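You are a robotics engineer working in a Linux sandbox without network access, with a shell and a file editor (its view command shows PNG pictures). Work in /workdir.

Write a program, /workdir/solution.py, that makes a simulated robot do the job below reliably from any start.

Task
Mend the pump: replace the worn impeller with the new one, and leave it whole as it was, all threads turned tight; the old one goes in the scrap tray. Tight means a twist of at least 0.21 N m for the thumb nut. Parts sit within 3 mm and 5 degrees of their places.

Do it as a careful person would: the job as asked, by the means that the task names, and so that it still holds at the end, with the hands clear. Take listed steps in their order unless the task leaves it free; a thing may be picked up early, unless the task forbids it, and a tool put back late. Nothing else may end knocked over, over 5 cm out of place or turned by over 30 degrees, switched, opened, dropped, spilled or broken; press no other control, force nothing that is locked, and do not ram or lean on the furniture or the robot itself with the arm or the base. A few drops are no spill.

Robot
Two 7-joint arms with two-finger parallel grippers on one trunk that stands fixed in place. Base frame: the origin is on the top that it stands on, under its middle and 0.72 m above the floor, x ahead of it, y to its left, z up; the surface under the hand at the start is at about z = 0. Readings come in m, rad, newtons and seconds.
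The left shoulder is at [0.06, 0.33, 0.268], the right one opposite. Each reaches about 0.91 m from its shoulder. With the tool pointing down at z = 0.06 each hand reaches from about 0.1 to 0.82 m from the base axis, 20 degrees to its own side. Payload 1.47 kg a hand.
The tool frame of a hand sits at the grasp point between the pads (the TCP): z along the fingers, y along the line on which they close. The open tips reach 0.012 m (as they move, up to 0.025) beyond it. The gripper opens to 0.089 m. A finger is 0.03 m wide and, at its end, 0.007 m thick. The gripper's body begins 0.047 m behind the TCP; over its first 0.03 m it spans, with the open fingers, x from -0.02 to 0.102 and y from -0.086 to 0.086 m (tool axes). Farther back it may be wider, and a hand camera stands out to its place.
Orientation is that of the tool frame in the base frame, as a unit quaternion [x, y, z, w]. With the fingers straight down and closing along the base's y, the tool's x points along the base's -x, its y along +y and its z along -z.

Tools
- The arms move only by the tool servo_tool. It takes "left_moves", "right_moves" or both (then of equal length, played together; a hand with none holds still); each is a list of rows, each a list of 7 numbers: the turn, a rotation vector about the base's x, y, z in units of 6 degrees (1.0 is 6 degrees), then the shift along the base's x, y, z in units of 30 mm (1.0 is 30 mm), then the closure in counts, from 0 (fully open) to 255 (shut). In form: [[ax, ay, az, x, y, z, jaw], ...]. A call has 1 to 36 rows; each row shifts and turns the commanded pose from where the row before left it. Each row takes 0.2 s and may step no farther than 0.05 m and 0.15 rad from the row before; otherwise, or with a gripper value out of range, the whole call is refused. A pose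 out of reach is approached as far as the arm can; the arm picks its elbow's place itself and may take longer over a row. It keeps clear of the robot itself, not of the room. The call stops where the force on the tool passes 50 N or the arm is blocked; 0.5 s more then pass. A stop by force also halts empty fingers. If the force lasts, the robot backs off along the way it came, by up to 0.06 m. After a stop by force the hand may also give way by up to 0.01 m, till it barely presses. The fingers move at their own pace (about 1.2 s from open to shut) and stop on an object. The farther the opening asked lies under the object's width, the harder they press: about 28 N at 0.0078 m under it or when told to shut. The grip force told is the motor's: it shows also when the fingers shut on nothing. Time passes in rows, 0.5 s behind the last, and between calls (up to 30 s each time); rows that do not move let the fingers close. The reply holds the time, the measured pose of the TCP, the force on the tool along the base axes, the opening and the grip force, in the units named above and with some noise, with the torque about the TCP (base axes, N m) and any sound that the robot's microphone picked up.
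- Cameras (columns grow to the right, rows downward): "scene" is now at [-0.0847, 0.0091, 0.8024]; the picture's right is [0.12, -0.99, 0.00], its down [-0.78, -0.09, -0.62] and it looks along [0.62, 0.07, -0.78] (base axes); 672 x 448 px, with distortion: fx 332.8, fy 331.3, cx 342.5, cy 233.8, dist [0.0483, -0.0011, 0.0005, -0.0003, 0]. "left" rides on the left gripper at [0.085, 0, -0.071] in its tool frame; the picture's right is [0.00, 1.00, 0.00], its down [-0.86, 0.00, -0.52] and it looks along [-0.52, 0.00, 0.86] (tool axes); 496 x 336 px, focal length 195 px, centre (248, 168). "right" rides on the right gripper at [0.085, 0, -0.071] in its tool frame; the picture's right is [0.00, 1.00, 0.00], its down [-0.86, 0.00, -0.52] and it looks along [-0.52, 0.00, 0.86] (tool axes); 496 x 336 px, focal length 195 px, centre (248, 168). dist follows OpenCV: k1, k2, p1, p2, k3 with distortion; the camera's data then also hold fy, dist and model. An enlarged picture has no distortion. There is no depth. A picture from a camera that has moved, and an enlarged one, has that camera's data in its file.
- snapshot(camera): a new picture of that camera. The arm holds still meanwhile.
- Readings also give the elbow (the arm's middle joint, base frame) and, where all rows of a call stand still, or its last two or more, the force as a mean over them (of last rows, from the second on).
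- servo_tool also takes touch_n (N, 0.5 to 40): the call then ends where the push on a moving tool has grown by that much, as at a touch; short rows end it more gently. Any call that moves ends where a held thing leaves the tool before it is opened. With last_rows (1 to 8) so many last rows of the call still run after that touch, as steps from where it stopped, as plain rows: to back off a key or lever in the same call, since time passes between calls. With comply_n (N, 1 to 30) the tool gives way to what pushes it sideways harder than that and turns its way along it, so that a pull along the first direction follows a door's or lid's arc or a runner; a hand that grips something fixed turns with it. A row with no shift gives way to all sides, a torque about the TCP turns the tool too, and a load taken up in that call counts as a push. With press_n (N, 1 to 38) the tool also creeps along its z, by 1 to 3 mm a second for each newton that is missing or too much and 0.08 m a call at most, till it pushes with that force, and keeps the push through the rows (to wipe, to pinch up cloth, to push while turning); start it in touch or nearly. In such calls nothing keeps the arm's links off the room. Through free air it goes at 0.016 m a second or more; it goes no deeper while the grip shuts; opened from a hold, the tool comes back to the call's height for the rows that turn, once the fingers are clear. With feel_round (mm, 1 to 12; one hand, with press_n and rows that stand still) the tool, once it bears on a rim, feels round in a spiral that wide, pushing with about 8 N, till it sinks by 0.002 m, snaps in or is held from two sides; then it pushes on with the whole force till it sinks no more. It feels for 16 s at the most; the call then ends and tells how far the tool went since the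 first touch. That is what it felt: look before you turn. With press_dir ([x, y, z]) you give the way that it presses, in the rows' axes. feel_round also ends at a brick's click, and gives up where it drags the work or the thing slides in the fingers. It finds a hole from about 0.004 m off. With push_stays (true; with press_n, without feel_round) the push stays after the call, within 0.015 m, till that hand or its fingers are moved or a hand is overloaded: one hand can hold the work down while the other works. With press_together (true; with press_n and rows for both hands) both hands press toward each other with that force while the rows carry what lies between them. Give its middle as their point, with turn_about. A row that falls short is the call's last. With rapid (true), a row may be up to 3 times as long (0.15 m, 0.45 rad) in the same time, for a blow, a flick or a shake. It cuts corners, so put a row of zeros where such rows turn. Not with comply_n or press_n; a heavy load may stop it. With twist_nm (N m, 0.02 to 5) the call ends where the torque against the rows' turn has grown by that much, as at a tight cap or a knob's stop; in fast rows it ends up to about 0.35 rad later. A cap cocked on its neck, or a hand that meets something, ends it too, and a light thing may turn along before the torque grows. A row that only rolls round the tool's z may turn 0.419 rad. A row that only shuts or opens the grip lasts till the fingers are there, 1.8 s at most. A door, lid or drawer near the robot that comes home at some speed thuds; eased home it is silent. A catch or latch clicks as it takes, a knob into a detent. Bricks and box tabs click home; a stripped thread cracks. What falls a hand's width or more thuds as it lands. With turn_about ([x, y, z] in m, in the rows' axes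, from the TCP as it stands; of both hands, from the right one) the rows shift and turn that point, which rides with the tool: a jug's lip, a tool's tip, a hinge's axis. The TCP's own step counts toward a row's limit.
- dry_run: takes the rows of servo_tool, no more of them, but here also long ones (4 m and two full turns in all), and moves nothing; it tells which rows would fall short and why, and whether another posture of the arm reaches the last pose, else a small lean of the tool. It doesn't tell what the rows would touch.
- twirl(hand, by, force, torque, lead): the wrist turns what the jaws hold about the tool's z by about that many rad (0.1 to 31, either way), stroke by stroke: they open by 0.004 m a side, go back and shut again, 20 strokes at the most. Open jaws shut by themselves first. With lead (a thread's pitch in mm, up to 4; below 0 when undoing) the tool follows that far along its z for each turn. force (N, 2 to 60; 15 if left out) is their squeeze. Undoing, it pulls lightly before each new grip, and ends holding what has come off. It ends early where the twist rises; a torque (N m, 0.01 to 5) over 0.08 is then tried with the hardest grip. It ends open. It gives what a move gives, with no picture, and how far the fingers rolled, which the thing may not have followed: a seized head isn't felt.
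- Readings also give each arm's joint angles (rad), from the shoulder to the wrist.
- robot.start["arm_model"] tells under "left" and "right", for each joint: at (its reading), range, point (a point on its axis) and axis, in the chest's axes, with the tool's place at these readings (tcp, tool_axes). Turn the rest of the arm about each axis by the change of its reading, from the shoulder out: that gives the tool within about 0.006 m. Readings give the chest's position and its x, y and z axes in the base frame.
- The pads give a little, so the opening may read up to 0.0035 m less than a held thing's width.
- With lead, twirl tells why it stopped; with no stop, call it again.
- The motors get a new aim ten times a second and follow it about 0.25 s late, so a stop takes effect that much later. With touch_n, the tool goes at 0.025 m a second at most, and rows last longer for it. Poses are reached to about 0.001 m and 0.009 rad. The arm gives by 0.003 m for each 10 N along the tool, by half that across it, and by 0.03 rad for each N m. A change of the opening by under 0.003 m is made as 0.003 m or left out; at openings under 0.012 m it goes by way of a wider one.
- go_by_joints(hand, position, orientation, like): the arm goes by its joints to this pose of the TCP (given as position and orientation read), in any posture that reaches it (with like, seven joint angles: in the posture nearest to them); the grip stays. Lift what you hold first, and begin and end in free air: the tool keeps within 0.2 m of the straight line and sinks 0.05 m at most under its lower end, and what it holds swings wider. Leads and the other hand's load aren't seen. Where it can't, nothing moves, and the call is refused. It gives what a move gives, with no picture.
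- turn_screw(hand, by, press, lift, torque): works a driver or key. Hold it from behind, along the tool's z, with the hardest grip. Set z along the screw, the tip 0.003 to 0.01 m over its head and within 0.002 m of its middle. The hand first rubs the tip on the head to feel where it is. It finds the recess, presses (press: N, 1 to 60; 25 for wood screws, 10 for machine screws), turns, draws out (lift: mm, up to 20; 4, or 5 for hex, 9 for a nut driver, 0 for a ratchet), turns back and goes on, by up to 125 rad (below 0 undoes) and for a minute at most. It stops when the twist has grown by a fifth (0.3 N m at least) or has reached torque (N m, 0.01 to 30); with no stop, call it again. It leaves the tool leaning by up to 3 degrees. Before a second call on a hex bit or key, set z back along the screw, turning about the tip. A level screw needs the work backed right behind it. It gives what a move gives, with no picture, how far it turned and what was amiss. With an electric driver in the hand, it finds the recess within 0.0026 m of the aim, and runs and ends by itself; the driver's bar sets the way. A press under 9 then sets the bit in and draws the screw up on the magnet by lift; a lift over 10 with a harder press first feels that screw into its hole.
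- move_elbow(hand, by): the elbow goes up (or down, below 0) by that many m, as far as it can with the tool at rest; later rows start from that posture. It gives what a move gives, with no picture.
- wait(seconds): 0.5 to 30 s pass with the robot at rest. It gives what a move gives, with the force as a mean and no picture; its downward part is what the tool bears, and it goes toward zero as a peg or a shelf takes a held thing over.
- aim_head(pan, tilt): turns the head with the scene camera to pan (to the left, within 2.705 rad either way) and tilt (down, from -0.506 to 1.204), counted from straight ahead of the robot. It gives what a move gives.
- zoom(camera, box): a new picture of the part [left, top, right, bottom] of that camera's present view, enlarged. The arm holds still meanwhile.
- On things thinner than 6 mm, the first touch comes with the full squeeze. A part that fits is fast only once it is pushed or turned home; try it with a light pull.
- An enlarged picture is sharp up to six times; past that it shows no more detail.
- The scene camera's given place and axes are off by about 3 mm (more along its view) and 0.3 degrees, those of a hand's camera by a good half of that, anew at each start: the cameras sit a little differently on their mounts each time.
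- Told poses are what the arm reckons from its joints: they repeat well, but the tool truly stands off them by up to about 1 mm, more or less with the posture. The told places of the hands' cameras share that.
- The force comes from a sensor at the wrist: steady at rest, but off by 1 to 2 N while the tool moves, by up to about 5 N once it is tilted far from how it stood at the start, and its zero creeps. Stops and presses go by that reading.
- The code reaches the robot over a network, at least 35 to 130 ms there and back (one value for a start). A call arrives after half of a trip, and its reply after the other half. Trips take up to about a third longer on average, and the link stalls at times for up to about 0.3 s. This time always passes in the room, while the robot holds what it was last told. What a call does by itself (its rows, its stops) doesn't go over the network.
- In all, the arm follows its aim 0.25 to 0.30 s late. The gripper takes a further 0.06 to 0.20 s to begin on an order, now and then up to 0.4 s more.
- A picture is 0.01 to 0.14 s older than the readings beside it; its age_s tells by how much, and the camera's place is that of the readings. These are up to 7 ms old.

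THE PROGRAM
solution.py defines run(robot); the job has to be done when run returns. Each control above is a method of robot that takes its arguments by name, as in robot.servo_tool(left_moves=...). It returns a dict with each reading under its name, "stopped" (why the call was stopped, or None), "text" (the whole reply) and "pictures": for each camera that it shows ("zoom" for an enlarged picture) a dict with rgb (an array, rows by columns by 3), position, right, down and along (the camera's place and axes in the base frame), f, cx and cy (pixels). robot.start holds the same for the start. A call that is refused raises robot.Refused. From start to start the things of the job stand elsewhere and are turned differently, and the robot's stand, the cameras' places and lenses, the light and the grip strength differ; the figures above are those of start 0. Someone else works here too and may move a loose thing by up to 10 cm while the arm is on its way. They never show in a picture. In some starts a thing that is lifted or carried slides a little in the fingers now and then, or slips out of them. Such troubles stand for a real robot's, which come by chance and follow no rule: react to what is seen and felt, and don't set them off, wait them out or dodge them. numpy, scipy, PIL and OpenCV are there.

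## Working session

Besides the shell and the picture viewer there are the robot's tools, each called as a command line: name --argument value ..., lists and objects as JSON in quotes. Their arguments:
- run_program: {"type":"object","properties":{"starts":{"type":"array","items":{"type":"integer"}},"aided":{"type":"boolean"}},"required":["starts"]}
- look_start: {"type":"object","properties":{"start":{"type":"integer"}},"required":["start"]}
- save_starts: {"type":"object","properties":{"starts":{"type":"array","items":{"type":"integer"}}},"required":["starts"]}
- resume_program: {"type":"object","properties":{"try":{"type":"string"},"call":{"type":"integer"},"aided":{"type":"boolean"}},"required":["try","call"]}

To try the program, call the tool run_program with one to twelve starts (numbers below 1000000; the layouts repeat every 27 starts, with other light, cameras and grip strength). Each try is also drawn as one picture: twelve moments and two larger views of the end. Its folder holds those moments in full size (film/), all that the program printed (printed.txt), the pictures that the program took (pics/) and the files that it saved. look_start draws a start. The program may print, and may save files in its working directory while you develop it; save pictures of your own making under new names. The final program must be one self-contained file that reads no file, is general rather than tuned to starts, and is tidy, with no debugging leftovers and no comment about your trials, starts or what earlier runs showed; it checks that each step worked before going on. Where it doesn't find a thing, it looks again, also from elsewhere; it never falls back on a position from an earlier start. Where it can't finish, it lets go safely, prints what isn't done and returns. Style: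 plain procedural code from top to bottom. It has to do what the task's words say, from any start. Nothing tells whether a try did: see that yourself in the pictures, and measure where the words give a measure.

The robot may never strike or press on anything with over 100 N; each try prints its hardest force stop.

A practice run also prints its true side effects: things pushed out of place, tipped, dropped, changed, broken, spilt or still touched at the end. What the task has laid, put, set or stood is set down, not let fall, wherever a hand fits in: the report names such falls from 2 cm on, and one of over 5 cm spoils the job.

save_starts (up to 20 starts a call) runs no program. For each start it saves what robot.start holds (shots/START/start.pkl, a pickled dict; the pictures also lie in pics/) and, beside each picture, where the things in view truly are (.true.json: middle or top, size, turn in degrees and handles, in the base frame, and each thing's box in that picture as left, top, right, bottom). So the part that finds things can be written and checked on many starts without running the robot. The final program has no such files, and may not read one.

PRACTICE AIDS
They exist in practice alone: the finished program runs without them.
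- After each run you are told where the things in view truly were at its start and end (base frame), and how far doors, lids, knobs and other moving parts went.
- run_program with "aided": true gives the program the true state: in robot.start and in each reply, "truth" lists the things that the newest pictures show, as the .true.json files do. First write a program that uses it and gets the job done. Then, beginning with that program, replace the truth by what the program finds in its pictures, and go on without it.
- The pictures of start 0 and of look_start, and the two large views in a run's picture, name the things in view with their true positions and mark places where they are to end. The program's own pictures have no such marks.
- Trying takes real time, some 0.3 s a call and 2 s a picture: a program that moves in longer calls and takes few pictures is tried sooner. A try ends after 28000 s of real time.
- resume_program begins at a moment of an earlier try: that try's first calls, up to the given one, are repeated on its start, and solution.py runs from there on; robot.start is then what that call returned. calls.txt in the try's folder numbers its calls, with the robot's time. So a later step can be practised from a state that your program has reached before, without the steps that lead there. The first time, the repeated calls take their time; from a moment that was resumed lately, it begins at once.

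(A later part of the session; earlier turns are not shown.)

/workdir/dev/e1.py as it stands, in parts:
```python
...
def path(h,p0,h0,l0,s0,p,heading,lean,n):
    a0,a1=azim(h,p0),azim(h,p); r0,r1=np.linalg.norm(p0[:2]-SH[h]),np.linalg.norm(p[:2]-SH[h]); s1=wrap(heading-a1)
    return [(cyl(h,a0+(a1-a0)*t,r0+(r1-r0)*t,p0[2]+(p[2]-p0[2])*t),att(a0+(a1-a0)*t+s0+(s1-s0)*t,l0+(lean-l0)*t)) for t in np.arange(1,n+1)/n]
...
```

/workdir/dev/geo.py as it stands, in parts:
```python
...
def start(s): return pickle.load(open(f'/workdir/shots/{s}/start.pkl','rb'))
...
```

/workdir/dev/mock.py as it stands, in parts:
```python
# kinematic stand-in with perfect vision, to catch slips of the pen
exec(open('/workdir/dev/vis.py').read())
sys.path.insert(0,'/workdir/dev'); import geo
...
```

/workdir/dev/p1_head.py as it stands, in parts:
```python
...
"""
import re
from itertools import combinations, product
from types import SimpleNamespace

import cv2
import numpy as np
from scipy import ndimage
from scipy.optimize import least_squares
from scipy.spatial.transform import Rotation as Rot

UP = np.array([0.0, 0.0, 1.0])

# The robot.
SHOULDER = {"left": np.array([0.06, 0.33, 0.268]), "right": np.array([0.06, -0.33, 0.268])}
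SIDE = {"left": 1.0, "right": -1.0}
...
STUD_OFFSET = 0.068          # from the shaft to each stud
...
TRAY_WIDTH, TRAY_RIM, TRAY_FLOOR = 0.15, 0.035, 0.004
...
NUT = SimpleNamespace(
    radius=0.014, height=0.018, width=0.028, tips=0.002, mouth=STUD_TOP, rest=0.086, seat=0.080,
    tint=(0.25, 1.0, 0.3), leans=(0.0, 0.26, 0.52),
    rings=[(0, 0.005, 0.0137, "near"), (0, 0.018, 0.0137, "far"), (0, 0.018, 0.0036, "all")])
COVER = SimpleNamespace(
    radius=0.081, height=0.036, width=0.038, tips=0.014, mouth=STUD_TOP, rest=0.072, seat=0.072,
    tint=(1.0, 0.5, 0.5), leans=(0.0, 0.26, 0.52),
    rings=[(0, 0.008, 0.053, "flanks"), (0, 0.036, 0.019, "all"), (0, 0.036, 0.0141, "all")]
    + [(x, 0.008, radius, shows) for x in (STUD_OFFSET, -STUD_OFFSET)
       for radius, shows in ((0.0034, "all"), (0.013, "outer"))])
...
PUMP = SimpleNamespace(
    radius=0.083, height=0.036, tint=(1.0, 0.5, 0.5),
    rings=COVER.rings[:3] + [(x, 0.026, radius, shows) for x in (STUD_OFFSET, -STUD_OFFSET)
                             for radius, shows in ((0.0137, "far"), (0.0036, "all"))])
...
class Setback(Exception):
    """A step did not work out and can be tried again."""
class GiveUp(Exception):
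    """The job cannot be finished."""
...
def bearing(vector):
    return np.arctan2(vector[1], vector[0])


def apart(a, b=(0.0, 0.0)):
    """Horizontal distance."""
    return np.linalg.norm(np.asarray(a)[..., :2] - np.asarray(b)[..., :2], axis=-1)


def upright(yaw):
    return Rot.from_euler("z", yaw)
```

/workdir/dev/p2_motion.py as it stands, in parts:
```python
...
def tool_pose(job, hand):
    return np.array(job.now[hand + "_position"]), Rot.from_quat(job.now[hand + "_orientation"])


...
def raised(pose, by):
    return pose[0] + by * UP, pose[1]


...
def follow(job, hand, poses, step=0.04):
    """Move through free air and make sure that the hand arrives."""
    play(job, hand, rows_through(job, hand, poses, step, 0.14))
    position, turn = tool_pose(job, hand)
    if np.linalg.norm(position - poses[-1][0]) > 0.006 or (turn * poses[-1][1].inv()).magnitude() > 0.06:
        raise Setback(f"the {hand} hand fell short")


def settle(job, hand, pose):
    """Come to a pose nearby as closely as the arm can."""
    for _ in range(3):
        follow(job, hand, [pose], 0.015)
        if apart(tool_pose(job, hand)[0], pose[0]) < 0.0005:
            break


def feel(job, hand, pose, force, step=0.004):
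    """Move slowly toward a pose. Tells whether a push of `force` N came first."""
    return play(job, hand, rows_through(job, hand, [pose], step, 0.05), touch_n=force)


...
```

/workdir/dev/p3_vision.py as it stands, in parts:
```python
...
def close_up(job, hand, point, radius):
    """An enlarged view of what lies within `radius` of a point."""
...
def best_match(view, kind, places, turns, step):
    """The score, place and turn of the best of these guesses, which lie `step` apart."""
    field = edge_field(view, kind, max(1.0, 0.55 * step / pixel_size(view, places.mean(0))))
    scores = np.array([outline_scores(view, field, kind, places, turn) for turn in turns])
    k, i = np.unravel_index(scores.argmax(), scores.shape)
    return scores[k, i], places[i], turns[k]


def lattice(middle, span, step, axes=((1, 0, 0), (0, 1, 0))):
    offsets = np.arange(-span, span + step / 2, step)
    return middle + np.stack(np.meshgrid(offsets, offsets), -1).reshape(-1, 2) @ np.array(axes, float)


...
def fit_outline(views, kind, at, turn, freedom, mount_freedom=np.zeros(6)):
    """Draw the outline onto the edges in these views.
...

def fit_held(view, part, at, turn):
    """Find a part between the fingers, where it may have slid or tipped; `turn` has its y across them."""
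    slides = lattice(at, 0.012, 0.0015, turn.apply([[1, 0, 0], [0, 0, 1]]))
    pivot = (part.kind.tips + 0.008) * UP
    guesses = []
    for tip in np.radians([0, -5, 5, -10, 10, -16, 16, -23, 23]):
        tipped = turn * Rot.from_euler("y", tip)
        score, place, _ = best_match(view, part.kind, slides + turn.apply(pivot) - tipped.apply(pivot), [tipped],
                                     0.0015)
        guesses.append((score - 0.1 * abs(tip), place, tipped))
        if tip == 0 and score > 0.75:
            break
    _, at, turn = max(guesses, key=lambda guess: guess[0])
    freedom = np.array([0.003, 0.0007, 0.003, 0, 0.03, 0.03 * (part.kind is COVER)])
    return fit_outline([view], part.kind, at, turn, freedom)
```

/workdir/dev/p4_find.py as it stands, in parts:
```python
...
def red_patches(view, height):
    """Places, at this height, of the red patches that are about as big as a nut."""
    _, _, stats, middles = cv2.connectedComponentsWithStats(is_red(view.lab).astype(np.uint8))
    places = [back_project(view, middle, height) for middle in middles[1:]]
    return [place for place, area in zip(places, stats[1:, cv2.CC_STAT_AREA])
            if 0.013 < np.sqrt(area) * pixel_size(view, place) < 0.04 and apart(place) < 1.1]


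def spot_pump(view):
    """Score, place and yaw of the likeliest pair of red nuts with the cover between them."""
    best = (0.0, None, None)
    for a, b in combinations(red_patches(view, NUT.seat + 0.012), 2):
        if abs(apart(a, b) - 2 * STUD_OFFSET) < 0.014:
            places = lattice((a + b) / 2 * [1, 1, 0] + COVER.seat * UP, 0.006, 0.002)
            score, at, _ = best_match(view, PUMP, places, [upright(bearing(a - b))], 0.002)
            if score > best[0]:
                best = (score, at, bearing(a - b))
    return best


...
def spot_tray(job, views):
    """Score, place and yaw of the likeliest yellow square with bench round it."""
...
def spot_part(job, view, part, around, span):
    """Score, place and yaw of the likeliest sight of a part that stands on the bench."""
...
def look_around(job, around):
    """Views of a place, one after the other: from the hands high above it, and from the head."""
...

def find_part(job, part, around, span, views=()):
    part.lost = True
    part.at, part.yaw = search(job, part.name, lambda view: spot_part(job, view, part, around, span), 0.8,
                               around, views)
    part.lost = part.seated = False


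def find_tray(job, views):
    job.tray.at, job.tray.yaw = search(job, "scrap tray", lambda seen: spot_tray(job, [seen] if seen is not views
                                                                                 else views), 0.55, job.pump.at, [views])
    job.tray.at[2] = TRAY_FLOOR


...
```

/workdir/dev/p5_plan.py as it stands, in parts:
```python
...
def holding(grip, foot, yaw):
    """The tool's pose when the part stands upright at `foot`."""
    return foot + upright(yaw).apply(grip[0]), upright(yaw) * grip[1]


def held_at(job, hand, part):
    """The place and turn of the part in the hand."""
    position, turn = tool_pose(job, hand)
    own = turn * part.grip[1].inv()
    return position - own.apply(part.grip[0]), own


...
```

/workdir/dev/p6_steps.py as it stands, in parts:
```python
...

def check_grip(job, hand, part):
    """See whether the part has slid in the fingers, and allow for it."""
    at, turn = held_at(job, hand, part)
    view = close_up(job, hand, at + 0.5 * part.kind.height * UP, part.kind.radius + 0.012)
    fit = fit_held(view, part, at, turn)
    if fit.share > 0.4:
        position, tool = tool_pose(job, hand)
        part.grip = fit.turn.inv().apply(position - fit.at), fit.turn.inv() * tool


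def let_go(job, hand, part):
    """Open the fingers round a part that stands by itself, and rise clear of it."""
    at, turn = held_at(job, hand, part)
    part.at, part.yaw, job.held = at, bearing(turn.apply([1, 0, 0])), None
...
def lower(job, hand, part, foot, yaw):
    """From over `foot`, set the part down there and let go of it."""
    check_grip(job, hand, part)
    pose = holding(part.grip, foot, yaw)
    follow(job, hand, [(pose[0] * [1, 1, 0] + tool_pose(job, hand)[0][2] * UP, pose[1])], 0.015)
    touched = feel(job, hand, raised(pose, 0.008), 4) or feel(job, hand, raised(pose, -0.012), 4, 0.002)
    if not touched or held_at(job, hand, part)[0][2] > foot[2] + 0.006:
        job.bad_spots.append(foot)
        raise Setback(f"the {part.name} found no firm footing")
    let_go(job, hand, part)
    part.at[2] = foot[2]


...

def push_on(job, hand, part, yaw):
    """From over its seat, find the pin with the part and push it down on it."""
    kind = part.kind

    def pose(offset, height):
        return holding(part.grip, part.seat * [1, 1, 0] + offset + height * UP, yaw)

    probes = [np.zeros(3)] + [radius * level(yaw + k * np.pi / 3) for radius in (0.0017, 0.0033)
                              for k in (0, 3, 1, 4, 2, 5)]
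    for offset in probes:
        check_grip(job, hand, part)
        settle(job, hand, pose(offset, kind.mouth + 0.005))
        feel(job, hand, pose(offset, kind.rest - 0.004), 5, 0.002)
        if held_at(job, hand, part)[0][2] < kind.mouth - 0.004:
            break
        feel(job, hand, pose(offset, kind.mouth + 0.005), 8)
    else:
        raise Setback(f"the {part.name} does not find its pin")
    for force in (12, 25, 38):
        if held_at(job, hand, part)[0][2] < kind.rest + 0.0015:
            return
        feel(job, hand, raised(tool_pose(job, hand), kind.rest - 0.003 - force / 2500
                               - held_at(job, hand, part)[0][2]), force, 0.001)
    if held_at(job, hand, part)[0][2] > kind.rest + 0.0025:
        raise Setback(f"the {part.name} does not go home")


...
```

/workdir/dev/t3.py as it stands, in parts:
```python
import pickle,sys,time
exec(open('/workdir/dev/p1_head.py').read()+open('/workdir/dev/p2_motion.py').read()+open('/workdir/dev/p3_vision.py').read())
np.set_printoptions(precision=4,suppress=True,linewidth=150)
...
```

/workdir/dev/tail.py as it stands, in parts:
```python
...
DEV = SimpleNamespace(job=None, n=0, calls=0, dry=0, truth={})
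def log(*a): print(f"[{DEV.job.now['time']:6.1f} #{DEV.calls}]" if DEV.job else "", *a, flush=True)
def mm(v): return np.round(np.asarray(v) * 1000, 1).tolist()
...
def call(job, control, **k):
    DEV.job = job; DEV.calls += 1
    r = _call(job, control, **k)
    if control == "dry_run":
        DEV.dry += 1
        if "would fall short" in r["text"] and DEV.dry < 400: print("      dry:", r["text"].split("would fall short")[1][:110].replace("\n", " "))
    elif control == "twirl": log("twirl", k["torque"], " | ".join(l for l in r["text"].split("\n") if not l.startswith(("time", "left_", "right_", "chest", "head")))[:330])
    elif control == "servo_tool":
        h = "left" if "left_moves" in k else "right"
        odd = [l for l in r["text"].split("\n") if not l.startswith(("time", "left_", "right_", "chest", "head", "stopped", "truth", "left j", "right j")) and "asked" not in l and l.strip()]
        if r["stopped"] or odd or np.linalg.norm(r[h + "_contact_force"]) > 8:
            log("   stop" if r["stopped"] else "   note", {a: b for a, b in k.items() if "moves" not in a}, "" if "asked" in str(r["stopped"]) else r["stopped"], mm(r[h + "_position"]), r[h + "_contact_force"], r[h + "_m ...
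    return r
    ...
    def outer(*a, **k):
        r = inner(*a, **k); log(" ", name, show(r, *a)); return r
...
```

```bash
cd /workdir; python3 - <<'E'
import re
def sub(f,a,b):
    s=open(f).read(); assert s.count(a)==1,(f,a,s.count(a)); open(f,'w').write(s.replace(a,b))
def subdef(f,name,new):
    s=open(f).read(); m=re.search(r'^def '+name+r'\(.*?(?=^\S|\Z)',s[s.index('def '+name+'('):].replace('def '+name,'DEF',1).replace('DEF','def '+name,1),re.S|re.M)
    i=s.index('\ndef '+name+'(')+1; m=re.search(r'\n\n\n|\n+\Z',s[i:]); j=i+m.start()
    open(f,'w').write(s[:i]+new.strip('\n')+s[j:])
open('dev/ed.py','w').write('''import re
def sub(f,a,b):
    f='/workdir/dev/'+f; s=open(f).read(); assert s.count(a)==1,(f,a,s.count(a)); open(f,'w').write(s.replace(a,b))
def subdef(f,name,new):
    f='/workdir/dev/'+f; s=open(f).read(); i=s.index('\\ndef '+name+'(')+1; j=i+re.search(r'\\n\\n\\n|\\n+\\Z',s[i:]).start()
    new=new.strip('\\n')
    open(f,'w').write(s[:i]+new+s[j:] if new else s[:i]+s[j+3:])
''')
E
python3 - <<'E'
import sys; sys.path.insert(0,'/workdir/dev')
from ed import *
subdef('p3_vision.py','fit_held','''
def fit_held(view, part, at, turn):
    """Find a part between the fingers, where it may have slid or turned; `turn` has its y across them."""
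    eared = part.kind is COVER
    turns = [turn * upright(yaw) for yaw in np.radians(np.arange(-12, 13, 2) if eared else np.zeros(1))]
    forward, downward = turn.apply([[1, 0, 0], [0, 0, -1]])
    _, place, pose = best_match(view, part.kind, at + np.outer(np.arange(-10, 11) / 1000, forward), turns, 0.0015)
    fit = fit_outline([view], part.kind, place, pose, np.array([0.003, 0.001, 0, 0, 0, 0.05 * eared]))
    if abs((fit.at - at) @ forward) < 0.0012 and fit.share > 0.6:
        return fit
    slides = lattice(at + 0.004 * downward, 0.008, 0.001, [forward, downward])
    _, place, pose = best_match(view, part.kind, slides, turns, 0.001)
    return fit_outline([view], part.kind, place, pose, np.array([0.003, 0.001, 0.003, 0, 0, 0.05 * eared]))
''')
subdef('p6_steps.py','check_grip','''
def check_grip(job, hand, part):
    """See whether the part has slid in the fingers, and allow for it."""
    at, turn = held_at(job, hand, part)
    view = close_up(job, hand, at + 0.5 * part.kind.height * UP, part.kind.radius + 0.012)
    fit = fit_held(view, part, at, turn)
    if fit.share < 0.5:
        raise Setback(f"the {part.name} sits askew in the fingers")
    position, tool = tool_pose(job, hand)
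    across = tool.apply([0, 1, 0])
    offset = position - fit.at
    part.grip = fit.turn.inv().apply(offset - (offset @ across) * across), fit.turn.inv() * tool
''')
sub('p6_steps.py','''    check_grip(job, hand, part)
    pose = holding(part.grip, foot, yaw)
    follow(job, hand, [(pose[0] * [1, 1, 0] + tool_pose(job, hand)[0][2] * UP, pose[1])], 0.015)
    touched = feel(job, hand, raised(pose, 0.008), 4) or feel(job, hand, raised(pose, -0.012), 4, 0.002)
    if not touched or held_at(job, hand, part)[0][2] > foot[2] + 0.006:''','''    pose = holding(part.grip, foot, yaw)
    touched = feel(job, hand, raised(pose, 0.008), 4) or feel(job, hand, raised(pose, -0.012), 4, 0.002)
    if not touched or held_at(job, hand, part)[0][2] > foot[2] + 0.011:''')
subdef('p6_steps.py','push_on','''
def push_on(job, hand, part, yaw):
    """From over its seat, find the pin with the part and push it down on it."""
    kind = part.kind

    def pose(offset, height):
        return holding(part.grip, part.seat * [1, 1, 0] + offset + height * UP, yaw)

    check_grip(job, hand, part)
    probes = [(0, 0), (2, 0), (-2, 0), (1, 1.8), (-1, -1.8), (-1, 1.8), (1, -1.8), (4, 0), (-4, 0)]
    for ahead, aside in probes:
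        offset = upright(yaw).apply([ahead, aside, 0]) / 1000
        settle(job, hand, pose(offset, kind.mouth + 0.006))
        feel(job, hand, pose(offset, kind.rest - 0.004), 4, 0.002)
        if held_at(job, hand, part)[0][2] < kind.mouth - 0.005:
            break
        feel(job, hand, pose(offset, kind.mouth + 0.006), 8)
    else:
        raise Setback(f"the {part.name} does not find its pin")
    for force in () if kind is NUT else (12, 25, 38):
        gap = held_at(job, hand, part)[0][2] - kind.rest
        if gap > 0.0015:
            feel(job, hand, raised(tool_pose(job, hand), -gap - 0.003 - force / 2500), force, 0.001)
''')
subdef('p4_find.py','search','''
def search(job, name, spot, enough, around, views):
    """The place and yaw that `spot` finds in these views, or else in a new one."""
    for seen in chain([views], ([view] for view in look_around(job, around))):
        score, at, yaw = spot(seen)
        if score >= enough:
            return at, yaw
    raise GiveUp(f"the {name} cannot be found")


def likeliest(sights):
    return max(sights, key=lambda sight: sight[0], default=(0.0, None, None))
''')
subdef('p4_find.py','find_part','''
def find_part(job, part, around, span, views=()):
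    def spot(seen):
        return likeliest(spot_part(job, view, part, around, span) for view in seen)

    part.lost = True
    part.at, part.yaw = search(job, part.name, spot, 0.8, around, views)
    part.lost = part.seated = False
''')
subdef('p4_find.py','find_tray','''
def find_tray(job, views):
    at, job.tray.yaw = search(job, "scrap tray", lambda seen: spot_tray(job, seen), 0.55, job.pump.at, views)
    job.tray.at = at + TRAY_FLOOR * UP
''')
subdef('p4_find.py','spot_pump','''
def spot_pump(views):
    """Score, place and yaw of the likeliest pair of red nuts with the cover between them."""
    sights = []
    for view in views:
        for a, b in combinations(red_patches(view, NUT.seat + 0.012), 2):
            if abs(apart(a, b) - 2 * STUD_OFFSET) < 0.014:
                places = lattice((a + b) / 2 * [1, 1, 0] + COVER.seat * UP, 0.006, 0.002)
                score, at, _ = best_match(view, PUMP, places, [upright(bearing(a - b))], 0.002)
                sights.append((score, at, bearing(a - b)))
    return likeliest(sights)
''')
sub('p1_head.py','from itertools import combinations, product','from itertools import chain, combinations, product')
sub('tail.py','''def log(*a): print(''','''_print = print
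def print(*a, **k):
    with open("log.txt", "a") as f: _print(*a, file=f)
    if a and str(a[0]).startswith(("Setback", "Stopped", "The ")): _print(str(DEV.job.now["time"]), " ".join(map(str, a))[:110])
def log(*a): print(''')
sub('tail.py','''"stopped", "truth", "left j"''','''"stopped", "truth", "stops so far", "left j"''')
open('/workdir/dev/tail.py','a').write('''
_recover = recover
def recover(job):
    t = job.now.get("truth")
    for x in t or []:
        if x["name"] in ("thumb nut", "pump cover", "new impeller", "worn impeller"): log("   true", x["name"], x["centre"], "tilt", x["tilt"], x["foot_top_z"])
    return _recover(job)
''')
E
dev/build.sh; python3 dev/mock.py 0 | tail -3
```

```text
1308 solution.py
  refit thumb nut left [0.381 0.056 0.08 ] [-0.71  0.  ] 339
  refit thumb nut left [0.517 0.056 0.08 ] [-0.54  0.  ] 409
The pump is mended.
```

run_program --starts '[0,9,12,25,53,2,5,7,19,4,13,21]' --aided true

```text
start 0: the program ran to its end; ended at 527 s after 276 calls; force stops 1, the hardest at 71 N; side effects: none; picture: runs/017_start0/film.png
truly, at the start (base frame, m): new impeller middle [0.669, 0.108, 0.02], turned -52.0 degrees; pump cover middle [0.45, 0.06, 0.09], turned 180.0 degrees; thumb nut middle [0.518, 0.06, 0.089], turned 180.0 degrees; thumb nut middle [0.382, 0.06, 0.089], turned 180.0 degrees; worn impeller middle [0.45, 0.06, 0.072], turned 180.0 degrees; scrap top [0.67, -0.06, 0.004], turned 180.0 degrees; leaflet middle [0.646, -0.262, 0.133], turned 180.0 degrees
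truly, at the end (base frame, m): new impeller middle [0.45, 0.059, 0.072], turned -54.0 degrees; pump cover middle [0.45, 0.061, 0.09], turned 180.0 degrees; thumb nut middle [0.399, 0.228, 0.009], turned -150.0 degrees; thumb nut middle [0.382, 0.06, 0.09], turned 114.0 degrees; worn impeller middle [0.675, -0.06, 0.024], turned 180.0 degrees; scrap top [0.67, -0.06, 0.004], turned 180.0 degrees
120.7 Setback: the thumb nut slipped out of the fingers
453.8 Setback: the thumb nut does not sit right
473.6 Setback: stopped in row 17 (left hand): the force on the tool passed its limit at 71 N (the readings are from 
492.5 Setback: stopped in row 16 (left hand): the held thing left the tool; the commanded pose is now the measured o
495.6 Setback: the hand is caught
512.4 Setback: stopped in row 16 (left hand): the held thing left the tool; the commanded pose is now the measured o
515.8 Setback: the hand is caught
515.8 Stopped, as too many setbacks. Not done: fit and tighten the first nut; fit and tighten the second nut

start 9: the program ran to its end; ended at 585 s after 263 calls; force stops 0; side effects: none; picture: runs/017_start9/film.png
truly, at the start (base frame, m): new impeller middle [0.449, 0.201, 0.02], turned -109.0 degrees; pump cover middle [0.45, 0.06, 0.09], turned 180.0 degrees; thumb nut middle [0.518, 0.06, 0.089], turned 180.0 degrees; thumb nut middle [0.382, 0.06, 0.089], turned 180.0 degrees; worn impeller middle [0.45, 0.06, 0.072], turned 180.0 degrees; scrap top [0.675, 0.078, 0.004], turned -145.0 degrees; leaflet middle [0.696, -0.217, 0.133], turned -180.0 degrees; scrap tray middle [0.675, 0.078, 0.018], turned -145.0 degrees
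truly, at the end (base frame, m): new impeller middle [0.45, 0.06, 0.072], turned 146.0 degrees; pump cover middle [0.45, 0.061, 0.09], turned 180.0 degrees; thumb nut middle [0.518, 0.06, 0.089], turned 95.0 degrees; thumb nut middle [0.382, 0.06, 0.089], turned 122.0 degrees; worn impeller middle [0.68, 0.075, 0.024], turned 180.0 degrees; scrap top [0.675, 0.078, 0.004], turned -145.0 degrees
328.9 Setback: the pump cover slipped out of the fingers
575.6 The pump is mended.

start 12: the program ran to its end; ended at 301 s after 121 calls; force stops 0; side effects: none; picture: runs/017_start12/film.png
truly, at the start (base frame, m): new impeller middle [0.648, 0.181, 0.02], turned -134.0 degrees; pump cover middle [0.45, 0.06, 0.09], turned 180.0 degrees; thumb nut middle [0.518, 0.06, 0.089], turned 180.0 degrees; thumb nut middle [0.382, 0.06, 0.089], turned 180.0 degrees; worn impeller middle [0.45, 0.06, 0.072], turned 180.0 degrees; scrap top [0.67, -0.06, 0.004], turned 180.0 degrees; leaflet middle [0.626, -0.265, 0.133], turned -179.0 degrees
truly, at the end (base frame, m): new impeller middle [0.648, 0.181, 0.02], turned -134.0 degrees; pump cover middle [0.45, 0.059, 0.09], turned -180.0 degrees; thumb nut middle [0.399, 0.23, 0.009], turned -143.0 degrees; thumb nut middle [0.499, 0.231, 0.009], turned 150.0 degrees; worn impeller middle [0.45, 0.06, 0.072], turned 180.0 degrees; scrap top [0.67, -0.06, 0.004], turned 180.0 degrees
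232.2 Setback: the pump cover slipped out of the fingers
300.8 Stopped, as the pump cover cannot be found. Not done: take off the cover; lay the worn impeller in the scrap t

start 25: the program ran to its end; ended at 594 s after 262 calls; force stops 0; side effects: none; picture: runs/017_start25/film.png
truly, at the start (base frame, m): new impeller middle [0.481, 0.227, 0.02], turned -94.0 degrees; pump cover middle [0.5, 0.06, 0.09], turned 180.0 degrees; thumb nut middle [0.568, 0.06, 0.089], turned 180.0 degrees; thumb nut middle [0.432, 0.06, 0.089], turned 180.0 degrees; worn impeller middle [0.5, 0.06, 0.072], turned 180.0 degrees; scrap top [0.72, -0.06, 0.004], turned 180.0 degrees; leaflet middle [0.592, -0.288, 0.133], turned -179.0 degrees
truly, at the end (base frame, m): new impeller middle [0.5, 0.06, 0.072], turned -109.0 degrees; pump cover middle [0.5, 0.06, 0.09], turned -180.0 degrees; thumb nut middle [0.568, 0.06, 0.089], turned 128.0 degrees; thumb nut middle [0.432, 0.06, 0.089], turned 129.0 degrees; worn impeller middle [0.725, -0.055, 0.024], turned 150.0 degrees; scrap top [0.72, -0.06, 0.004], turned 180.0 degrees
583.7 The pump is mended.

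start 53: the program ran to its end; ended at 572 s after 262 calls; force stops 0; side effects: none; picture: runs/017_start53/film.png
truly, at the start (base frame, m): new impeller middle [0.502, 0.228, 0.02], turned 25.0 degrees; pump cover middle [0.45, 0.06, 0.09], turned 180.0 degrees; thumb nut middle [0.518, 0.06, 0.089], turned 180.0 degrees; thumb nut middle [0.382, 0.06, 0.089], turned 180.0 degrees; worn impeller middle [0.45, 0.06, 0.072], turned 180.0 degrees; scrap top [0.67, -0.06, 0.004], turned 180.0 degrees; leaflet middle [0.576, -0.291, 0.133], turned 178.0 degrees
truly, at the end (base frame, m): new impeller middle [0.45, 0.059, 0.072], turned 10.0 degrees; pump cover middle [0.451, 0.059, 0.09], turned 180.0 degrees; thumb nut middle [0.518, 0.06, 0.089], turned 104.0 degrees; thumb nut middle [0.382, 0.06, 0.089], turned 107.0 degrees; worn impeller middle [0.675, -0.06, 0.024], turned 180.0 degrees; scrap top [0.67, -0.06, 0.004], turned 180.0 degrees
562.2 The pump is mended.

start 2: the program ran to its end; ended at 645 s after 379 calls; force stops 0; side effects: none; picture: runs/017_start2/film.png
truly, at the start (base frame, m): new impeller middle [0.09, 0.17, 0.02], turned 156.0 degrees; pump cover middle [0.24, 0.05, 0.09], turned -90.0 degrees; thumb nut middle [0.24, 0.118, 0.089], turned -90.0 degrees; thumb nut middle [0.24, -0.018, 0.089], turned -90.0 degrees; worn impeller middle [0.24, 0.05, 0.072], turned -90.0 degrees; scrap top [0.297, 0.228, 0.004], turned 166.0 degrees; leaflet middle [0.553, 0.134, 0.133], turned -100.0 degrees; scrap tray middle [0.297, 0.228, 0.018], turned 166.0 degrees
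truly, at the end (base frame, m): new impeller middle [0.24, 0.05, 0.072], turned -55.0 degrees; pump cover middle [0.241, 0.05, 0.09], turned -90.0 degrees; thumb nut middle [0.24, 0.118, 0.089], turned -126.0 degrees; thumb nut middle [0.24, -0.018, 0.089], turned -131.0 degrees; worn impeller middle [0.295, 0.231, 0.024], turned -75.0 degrees; scrap top [0.297, 0.228, 0.004], turned 166.0 degrees
635.6 The pump is mended.

start 5: the program ran to its end; ended at 622 s after 299 calls; force stops 0; side effects: none; picture: runs/017_start5/film.png
truly, at the start (base frame, m): new impeller middle [0.686, -0.243, 0.02], turned -163.0 degrees; pump cover middle [0.396, -0.17, 0.09], turned 135.0 degrees; thumb nut middle [0.444, -0.218, 0.089], turned 135.0 degrees; thumb nut middle [0.348, -0.122, 0.089], turned 135.0 degrees; worn impeller middle [0.396, -0.17, 0.072], turned 135.0 degrees; scrap top [0.467, -0.41, 0.004], turned 135.0 degrees; leaflet middle [0.321, -0.537, 0.133], turned 135.0 degrees; scrap tray middle [0.467, -0.41, 0.018], turned 135.0 degrees
truly, at the end (base frame, m): new impeller middle [0.396, -0.17, 0.072], turned -153.0 degrees; pump cover middle [0.397, -0.169, 0.09], turned 135.0 degrees; thumb nut middle [0.444, -0.218, 0.089], turned 1.0 degrees; thumb nut middle [0.348, -0.122, 0.089], turned 119.0 degrees; worn impeller middle [0.473, -0.406, 0.024], turned 90.0 degrees; scrap top [0.467, -0.41, 0.004], turned 135.0 degrees; clipper lever middle [0.025, -0.951, 0.56], turned to -45.0 degrees (shut -45.0, open 8.0)
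truly, parts that move: clipper lever turns from -45 (shut) to 8 (open) degrees: -45 at the start, -45 to -45 on the way, -45 at the end
312.7 Setback: the new impeller slipped out of the fingers
613.4 The pump is mended.

start 7: the program ran to its end; ended at 159 s after 77 calls; force stops 0; side effects: none; picture: runs/017_start7/film.png
truly, at the start (base frame, m): new impeller middle [0.18, 0.316, 0.02], turned -55.0 degrees; pump cover middle [0.311, 0.255, 0.09], turned -135.0 degrees; thumb nut middle [0.359, 0.303, 0.089], turned -135.0 degrees; thumb nut middle [0.263, 0.207, 0.089], turned -135.0 degrees; worn impeller middle [0.311, 0.255, 0.072], turned -135.0 degrees; scrap top [0.472, 0.368, 0.004], turned 89.0 degrees; leaflet middle [0.673, 0.137, 0.133], turned -129.0 degrees; scrap tray middle [0.472, 0.368, 0.018], turned 89.0 degrees
truly, at the end (base frame, m): new impeller middle [0.18, 0.316, 0.02], turned -55.0 degrees; pump cover middle [0.311, 0.255, 0.09], turned -135.0 degrees; thumb nut middle [0.359, 0.303, 0.089], turned -135.0 degrees; thumb nut middle [0.181, 0.129, 0.009], turned -158.0 degrees; worn impeller middle [0.311, 0.255, 0.072], turned -135.0 degrees; scrap top [0.472, 0.368, 0.004], turned 89.0 degrees
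131.8 Setback: the right hand fell short
138.5 Setback: the right hand fell short
143.2 Setback: the right hand fell short
147.3 Setback: the right hand fell short
151.7 Setback: the right hand fell short
155.6 Setback: the right hand fell short
155.6 Stopped, as too many setbacks. Not done: take off the second nut; take off the cover; lay the worn impeller in
159.1 The hand could not be taken clear: the right hand fell short

start 19: the program ran to its end; ended at 567 s after 245 calls; force stops 0; side effects: none; picture: runs/017_start19/film.png
truly, at the start (base frame, m): new impeller middle [0.55, 0.165, 0.02], turned -124.0 degrees; pump cover middle [0.55, 0.06, 0.09], turned -180.0 degrees; thumb nut middle [0.618, 0.06, 0.089], turned -180.0 degrees; thumb nut middle [0.482, 0.06, 0.089], turned -180.0 degrees; scrap top [0.751, 0.001, 0.004], turned 161.0 degrees; leaflet middle [0.632, -0.218, 0.133], turned -179.0 degrees
truly, at the end (base frame, m): new impeller middle [0.55, 0.06, 0.072], turned -169.0 degrees; pump cover middle [0.549, 0.061, 0.09], turned -180.0 degrees; thumb nut middle [0.618, 0.06, 0.089], turned 124.0 degrees; thumb nut middle [0.482, 0.06, 0.089], turned 127.0 degrees; worn impeller middle [0.756, 0.005, 0.024], turned 150.0 degrees; scrap top [0.751, 0.001, 0.004], turned 161.0 degrees
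557.4 The pump is mended.

start 4: the program ran to its end; ended at 662 s after 301 calls; force stops 0; side effects: none; picture: runs/017_start4/film.png
truly, at the start (base frame, m): new impeller middle [0.389, 0.39, 0.02], turned -81.0 degrees; pump cover middle [0.311, 0.255, 0.09], turned -135.0 degrees; thumb nut middle [0.359, 0.303, 0.089], turned -135.0 degrees; thumb nut middle [0.263, 0.206, 0.089], turned -135.0 degrees; worn impeller middle [0.311, 0.255, 0.072], turned -135.0 degrees; scrap top [0.552, 0.325, 0.004], turned -135.0 degrees; leaflet middle [0.617, 0.105, 0.133], turned -136.0 degrees; scrap tray middle [0.552, 0.325, 0.018], turned -135.0 degrees
truly, at the end (base frame, m): new impeller middle [0.311, 0.254, 0.072], turned -111.0 degrees; pump cover middle [0.312, 0.254, 0.09], turned -135.0 degrees; thumb nut middle [0.359, 0.303, 0.089], turned 128.0 degrees; thumb nut middle [0.263, 0.206, 0.089], turned 169.0 degrees; worn impeller middle [0.551, 0.325, 0.024], turned -75.0 degrees; scrap top [0.552, 0.325, 0.004], turned -135.0 degrees
303.6 Setback: the fingers missed the new impeller
653.5 The pump is mended.

start 13: the program ran to its end; ended at 592 s after 343 calls; force stops 0; side effects: none; picture: runs/017_start13/film.png
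truly, at the start (base frame, m): new impeller middle [0.064, 0.126, 0.02], turned 90.0 degrees; pump cover middle [0.24, 0.05, 0.09], turned -90.0 degrees; thumb nut middle [0.24, 0.118, 0.089], turned -90.0 degrees; thumb nut middle [0.24, -0.018, 0.089], turned -90.0 degrees; worn impeller middle [0.24, 0.05, 0.072], turned -90.0 degrees; scrap top [0.306, 0.207, 0.004], turned -92.0 degrees; leaflet middle [0.521, 0.112, 0.133], turned -87.0 degrees; scrap tray middle [0.306, 0.207, 0.018], turned -92.0 degrees
truly, at the end (base frame, m): new impeller middle [0.24, 0.05, 0.072], turned -165.0 degrees; pump cover middle [0.24, 0.05, 0.09], turned -90.0 degrees; thumb nut middle [0.24, 0.118, 0.089], turned -138.0 degrees; thumb nut middle [0.24, -0.018, 0.089], turned -126.0 degrees; worn impeller middle [0.304, 0.216, 0.024], turned -90.0 degrees; scrap top [0.306, 0.207, 0.004], turned -92.0 degrees
583.4 The pump is mended.

start 21: the program ran to its end; ended at 627 s after 291 calls; force stops 0; side effects: none; picture: runs/017_start21/film.png
truly, at the start (base frame, m): new impeller middle [0.431, 0.082, 0.02], turned 108.0 degrees; pump cover middle [0.55, 0.06, 0.09], turned 180.0 degrees; thumb nut middle [0.618, 0.06, 0.089], turned 180.0 degrees; thumb nut middle [0.482, 0.06, 0.089], turned 180.0 degrees; scrap top [0.77, -0.06, 0.004], turned 180.0 degrees; leaflet middle [0.684, -0.266, 0.133], turned 176.0 degrees
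truly, at the end (base frame, m): new impeller middle [0.55, 0.059, 0.072], turned 5.0 degrees; pump cover middle [0.55, 0.06, 0.09], turned 180.0 degrees; thumb nut middle [0.618, 0.06, 0.089], turned 122.0 degrees; thumb nut middle [0.482, 0.06, 0.089], turned 125.0 degrees; worn impeller middle [0.778, -0.06, 0.024], turned 122.0 degrees; scrap top [0.77, -0.06, 0.004], turned 180.0 degrees
241.0 Setback: the pump cover slipped out of the fingers
617.1 The pump is mended.
```

```bash
cd /workdir; grep -v "dry:" runs/017_start0/log.txt | awk '/== refit thumb/{f=1} f' | cut -c1-260 | head -60
```

```text
[ 353.0 #186] == refit thumb nut dry runs 25
[ 353.0 #188]   choose_grasp ('thumb nut', ('left', [-0.79, -0.0]))
[ 355.8 #190]   look thumb nut v021 at [499.2, 227.8, 0.0] moved [-1.2, -2.0] share 0.58 
[ 369.4 #201]   held thumb nut v022 slid [-3.0, -1.0, -5.7] [0. 0.] share 0.84 err [-1.2, 0.4, -5.5] true tilt 180 yaw 151.0
[ 373.4 #204]    stop {'touch_n': 4}  [383.5, 56.7, 119.9] [-0.4, 0.2, 0.5] 0.02 0.028 
[ 373.4 #204]   push_on ('thumb nut', 'off seat', [0.2, 0.5, 7.1], [-0.4, 0.2, 0.5])
[ 373.4 #206]   roll_range ([-2.85, 2.85], 'J7', -0.358, 'spin', np.float64(-0.35))
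[ 434.6 #220]    stop {'twist_nm': 0.15}  [382.0, 58.1, 107.4] [0.3, -0.8, 0.5] -0.17 0.0272 
[ 449.6 #222] twirl 0.32 fingers rolled: 0.157 | strokes: 2 | stopped: the twist at the wrist rose to the torque asked for
[ 453.8 #226]   seated? v023 [381.3, 59.2, 75.1] share 0.76
Setback: the thumb nut does not sit right
[ 453.8 #226]    true new impeller [0.45, 0.059, 0.072] tilt 0 [0.052, 0.092]
[ 453.8 #226]    true pump cover [0.45, 0.06, 0.09] tilt 0 [0.072, 0.108]
[ 453.8 #226]    true thumb nut [0.399, 0.228, 0.009] tilt 0 [0.0, 0.018]
[ 453.8 #226]    true thumb nut [0.382, 0.06, 0.089] tilt 180 [0.08, 0.098]
[ 453.8 #226]    true worn impeller [0.675, -0.06, 0.024] tilt 0 [0.004, 0.044]
[ 455.5 #230]   choose_grasp ('thumb nut', ('left', [-1.05, -0.0]))
[ 456.8 #232]   look thumb nut v024 at [381.4, 59.1, 75.1] moved [0.2, -0.1] share 0.78 err [-0.6, -0.9, -4.9] true tilt 180 yaw 141.0
[ 462.7 #236]    note {} None [382.4, 59.6, 103.7] [-1.2, 2.2, 8.2] 0.05 0.0408 
[ 463.5 #237]    note {} None [382.7, 59.7, 103.6] [-1.4, 5.4, 11.5] 0.14 0.0413 
[ 464.3 #238]    note {} None [381.9, 59.4, 103.6] [-0.8, 5.0, 13.0] 0.19 0.0413 
[ 464.3 #240]   roll_range ([-2.85, 2.85], 'J7', -0.328, 'spin', np.float64(-0.34))
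[ 473.6 #241]    stop {} stopped in row 17 (left hand): the force on the tool passed its limit at 71 N (the readings are from after the stop); the commanded pose is now the measured one [382.3, 31.0, 101.4] [-1.7, -8.7, -0.1] 0.02 0.0 
Setback: stopped in row 17 (left hand): the force on the tool passed its limit at 71 N (the readings are from after the stop); the commanded pose is now the measured one
[ 473.6 #241]    true new impeller [0.45, 0.059, 0.072] tilt 0 [0.052, 0.092]
[ 473.6 #241]    true pump cover [0.45, 0.061, 0.09] tilt 0 [0.072, 0.108]
[ 473.6 #241]    true thumb nut [0.399, 0.228, 0.009] tilt 0 [0.0, 0.018]
[ 473.6 #241]    true thumb nut [0.382, 0.06, 0.089] tilt 180 [0.08, 0.098]
[ 473.6 #241]    true worn impeller [0.675, -0.06, 0.024] tilt 0 [0.004, 0.044]
[ 478.1 #245]   choose_grasp ('thumb nut', ('left', [-1.05, -0.0]))
[ 480.0 #247]   look thumb nut v025 at [381.1, 59.5, 75.1] moved [-0.3, 0.3] share 0.79 err [-0.9, -0.5, -4.9] true tilt 180 yaw -117.0
[ 486.8 #252]    note {} None [383.2, 59.9, 103.8] [0.2, 2.5, 11.1] 0.06 0.0408 
[ 487.6 #253]    note {} None [382.0, 59.3, 103.9] [1.0, 1.7, 12.9] -0.04 0.0408 
[ 487.6 #255]   roll_range ([-2.85, 2.85], 'J7', -0.326, 'spin', np.float64(-0.35))
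[ 492.5 #256]    stop {} stopped in row 16 (left hand): the held thing left the tool; the commanded pose is now the measured one [376.7, 31.6, 100.0] [-0.5, -11.9, -2.9] 0.0 0.0 
Setback: stopped in row 16 (left hand): the held thing left the tool; the commanded pose is now the measured one
[ 492.5 #256]    true new impeller [0.45, 0.059, 0.072] tilt 0 [0.052, 0.092]
[ 492.5 #256]    true pump cover [0.45, 0.061, 0.09] tilt 0 [0.072, 0.108]
[ 492.5 #256]    true thumb nut [0.399, 0.228, 0.009] tilt 0 [0.0, 0.018]
[ 492.5 #256]    true thumb nut [0.382, 0.06, 0.089] tilt 180 [0.08, 0.098]
[ 492.5 #256]    true worn impeller [0.675, -0.06, 0.024] tilt 0 [0.004, 0.044]
[ 495.6 #258]    stop {'touch_n': 15}  [376.3, 32.5, 104.0] [0.1, -0.6, 1.0] 0.02 0.0099 
Setback: the hand is caught
[ 495.6 #258]    true new impeller [0.45, 0.059, 0.072] tilt 0 [0.052, 0.092]
[ 495.6 #258]    true pump cover [0.45, 0.061, 0.09] tilt 0 [0.072, 0.108]
[ 495.6 #258]    true thumb nut [0.399, 0.228, 0.009] tilt 0 [0.0, 0.018]
[ 495.6 #258]    true thumb nut [0.382, 0.06, 0.089] tilt 180 [0.08, 0.098]
[ 495.6 #258]    true worn impeller [0.675, -0.06, 0.024] tilt 0 [0.004, 0.044]
[ 499.9 #262]   choose_grasp ('thumb nut', ('left', [-1.05, -0.0]))
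[ 502.0 #264]   look thumb nut v026 at [381.0, 59.5, 75.1] moved [-0.1, 0.0] share 0.83 err [-1.0, -0.5, -4.9] true tilt 180 yaw -40.0
[ 507.5 #270]   roll_range ([-2.85, 2.85], 'J7', -0.325, 'spin', np.float64(-0.35))
[ 512.4 #271]    stop {} stopped in row 16 (left hand): the held thing left the tool; the commanded pose is now the measured one [379.9, 31.4, 102.7] [-0.8, -8.5, -1.2] 0.02 0.0 
Setback: stopped in row 16 (left hand): the held thing left the tool; the commanded pose is now the measured one
[ 512.4 #271]    true new impeller [0.45, 0.059, 0.072] tilt 0 [0.052, 0.092]
[ 512.4 #271]    true pump cover [0.45, 0.061, 0.09] tilt 0 [0.072, 0.108]
[ 512.4 #271]    true thumb nut [0.399, 0.228, 0.009] tilt 0 [0.0, 0.018]
[ 512.4 #271]    true thumb nut [0.382, 0.06, 0.09] tilt 180 [0.081, 0.099]
[ 512.4 #271]    true worn impeller [0.675, -0.06, 0.024] tilt 0 [0.004, 0.044]
[ 515.8 #273]    stop {'touch_n': 15}  [380.0, 32.4, 113.5] [0.1, -0.6, 0.7] 0.0 0.0099 
Setback: the hand is caught
```

```bash
cd /workdir; for s in 0 9 12 5 21; do echo "--- $s"; grep -v "dry:" runs/017_start$s/log.txt | grep -B3 -A9 "slipped" | cut -c1-220 | head -16; done
```

```text
--- 0
[  96.1 #39]    stop {'touch_n': 8}  [381.9, 59.9, 111.5] [0.8, -0.3, -0.2] 0.01 0.0275 
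[ 105.1 #41]    stop {'touch_n': 8}  [382.0, 60.2, 112.6] [-0.4, 3.0, 0.9] -0.01 0.0275 
[ 120.7 #46]    stop {} stopped in row 24 (left hand): the held thing left the tool; the commanded pose is now the measured one [492.6, 213.2, 154.8] [-0.6, -0.1, -0.1] 0.0 0.0 heard: thud
Setback: the thumb nut slipped out of the fingers
[ 120.7 #46]    true new impeller [0.669, 0.108, 0.02] tilt 0 [0.0, 0.04]
[ 120.7 #46]    true pump cover [0.45, 0.06, 0.09] tilt 0 [0.072, 0.108]
[ 120.7 #46]    true thumb nut [0.518, 0.06, 0.089] tilt 0 [0.08, 0.098]
[ 120.7 #46]    true thumb nut [0.621, 0.32, 0.017] tilt 110 [-0.005, 0.038]
[ 120.7 #46]    true worn impeller [0.45, 0.06, 0.072] tilt 0 [0.052, 0.092]
[ 126.6 #51]   snapshot left v007
[ 126.6 #51]   spot_part ('thumb nut', 0.92, [648.6, 336.2, 0.0])
[ 126.6 #52]   choose_grasp ('thumb nut', ('left', [-1.31, 0.0]))
[ 129.4 #54]   look thumb nut v008 at [647.2, 334.5, 0.0] moved [-1.4, -1.7] share 0.58 err [0.2, -1.5, 0.0] true tilt 180 yaw 76.0
--- 9
[ 312.5 #144]   choose_grasp ('pump cover', ('left', [3.14, -0.0]))
[ 317.6 #146]   look pump cover v016 at [200.2, -170.8, 0.0] moved [-0.1, 1.1] share 0.98 err [-0.8, 0.2, 0.0] true tilt 0 yaw -180.0
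[ 328.9 #154]    stop {} stopped in row 8 (left hand): the held thing left the tool; the commanded pose is now the measured one [279.3, -118.4, 157.2] [-1.0, 0.5, 0.3] 0.01 0.0 heard: thud
Setback: the pump cover slipped out of the fingers
[ 328.9 #154]    true new impeller [0.45, 0.06, 0.072] tilt 0 [0.052, 0.092]
[ 328.9 #154]    true pump cover [0.223, -0.152, 0.018] tilt 0 [0.0, 0.036]
[ 328.9 #154]    true thumb nut [0.341, -0.09, 0.009] tilt 0 [0.0, 0.018]
[ 328.9 #154]    true thumb nut [0.28, 0.011, 0.009] tilt 0 [0.0, 0.018]
[ 328.9 #154]    true worn impeller [0.68, 0.075, 0.024] tilt 0 [0.004, 0.044]
[ 333.8 #159]   snapshot left v017
[ 333.8 #159]   spot_part ('pump cover', 1.07, [222.3, -153.4, 0.0])
[ 333.8 #161]   choose_grasp ('pump cover', ('left', [0.0, -0.0]))
[ 341.5 #163]   look pump cover v018 at [222.7, -151.3, 0.0] moved [0.4, 2.1] share 0.98 err [-0.3, 0.7, 0.0] true tilt 0 yaw -179.0
--- 12
[ 217.3 #79]   choose_grasp ('pump cover', ('left', [-0.0, -0.0]))
[ 220.0 #81]   look pump cover v008 at [450.0, 60.1, 72.0] moved [0.0, 0.1] share 0.90 err [0.0, 0.1, 0.0] true tilt 0 yaw 180.0
[ 232.2 #89]    stop {'touch_n': 36} stopped in row 8 (left hand): the held thing left the tool; the commanded pose is now the measured one [449.6, 59.5, 140.2] [0.5, 0.4, 0.0] 0.01 0.0047 
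Setback: the pump cover slipped out of the fingers
[ 232.2 #89]    true new impeller [0.648, 0.181, 0.02] tilt 0 [0.0, 0.04]
[ 232.2 #89]    true pump cover [0.45, 0.059, 0.09] tilt 0 [0.072, 0.108]
[ 232.2 #89]    true thumb nut [0.399, 0.23, 0.009] tilt 0 [0.0, 0.018]
[ 232.2 #89]    true thumb nut [0.499, 0.231, 0.009] tilt 0 [0.0, 0.018]
[ 232.2 #89]    true worn impeller [0.45, 0.06, 0.072] tilt 0 [0.052, 0.092]
[ 240.1 #94]   snapshot left v009
[ 240.1 #94]   spot_part ('pump cover', 0.49, [401.6, 215.5, 0.0])
[ 247.5 #97]   snapshot left v010
[ 247.5 #97]   spot_part ('pump cover', 0.51, [464.6, 229.5, 0.0])
--- 5
[ 294.0 #136]   choose_grasp ('new impeller', ('right', [0.52, 0.0]))
[ 298.2 #138]   look new impeller v018 at [684.0, -242.3, 0.0] moved [-0.4, 0.0] share 0.90 err [-2.0, 0.7, 0.0] true tilt 0 yaw -163.0
[ 312.7 #150]    stop {} stopped in row 6 (right hand): the held thing left the tool; the commanded pose is now the measured one [640.7, -231.1, 166.1] [0.0, -0.3, 0.0] -0.01 0.0 
Setback: the new impeller slipped out of the fingers
[ 312.7 #150]    true new impeller [0.69, -0.249, 0.02] tilt 0 [0.0, 0.04]
[ 312.7 #150]    true pump cover [0.261, 0.008, 0.018] tilt 0 [0.0, 0.036]
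[ 312.7 #150]    true thumb nut [0.22, -0.129, 0.009] tilt 0 [0.0, 0.018]
[ 312.7 #150]    true thumb nut [0.398, 0.011, 0.009] tilt 0 [0.0, 0.018]
[ 312.7 #150]    true worn impeller [0.473, -0.406, 0.024] tilt 0 [0.004, 0.044]
[ 319.5 #155]   snapshot right v019
[ 319.5 #155]   spot_part ('new impeller', 1.15, [688.7, -249.1, 0.0])
[ 319.5 #157]   choose_grasp ('new impeller', ('right', [0.52, 0.0]))
[ 324.0 #159]   look new impeller v020 at [687.8, -248.9, 0.0] moved [-0.9, 0.2] share 0.92 err [-2.2, 0.1, 0.0] true tilt 0 yaw -169.0
--- 21
[ 219.9 #81]   choose_grasp ('pump cover', ('right', [0.0, 0.0]))
[ 223.1 #83]   look pump cover v008 at [549.6, 59.7, 72.0] moved [-0.2, -0.2] share 0.88 err [-0.4, -0.3, 0.0] true tilt 0 yaw 180.0
[ 241.0 #95]    stop {} stopped in row 16 (right hand): the held thing left the tool; the commanded pose is now the measured one [279.0, 209.8, 88.9] [0.3, 0.1, 0.2] -0.01 0.0048 
Setback: the pump cover slipped out of the fingers
[ 241.0 #95]    true new impeller [0.431, 0.082, 0.02] tilt 0 [0.0, 0.04]
[ 241.0 #95]    true pump cover [0.283, 0.215, 0.018] tilt 0 [0.0, 0.036]
[ 241.0 #95]    true thumb nut [0.34, -0.012, 0.009] tilt 0 [0.0, 0.018]
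[ 241.0 #95]    true thumb nut [0.421, -0.072, 0.009] tilt 0 [0.0, 0.018]
[ 241.0 #95]    true worn impeller [0.55, 0.06, 0.072] tilt 0 [0.052, 0.092]
[ 248.3 #100]   snapshot right v009
[ 248.3 #100]   spot_part ('pump cover', 0.87, [285.0, 216.8, 0.0])
[ 248.3 #101]   choose_grasp ('pump cover', ('right', [-0.05, -0.0]))
[ 251.6 #103]   look pump cover v010 at [283.0, 214.9, 0.0] moved [-2.0, -1.9] share 0.98 err [0.0, -0.1, 0.0] true tilt 0 yaw 177.0
```

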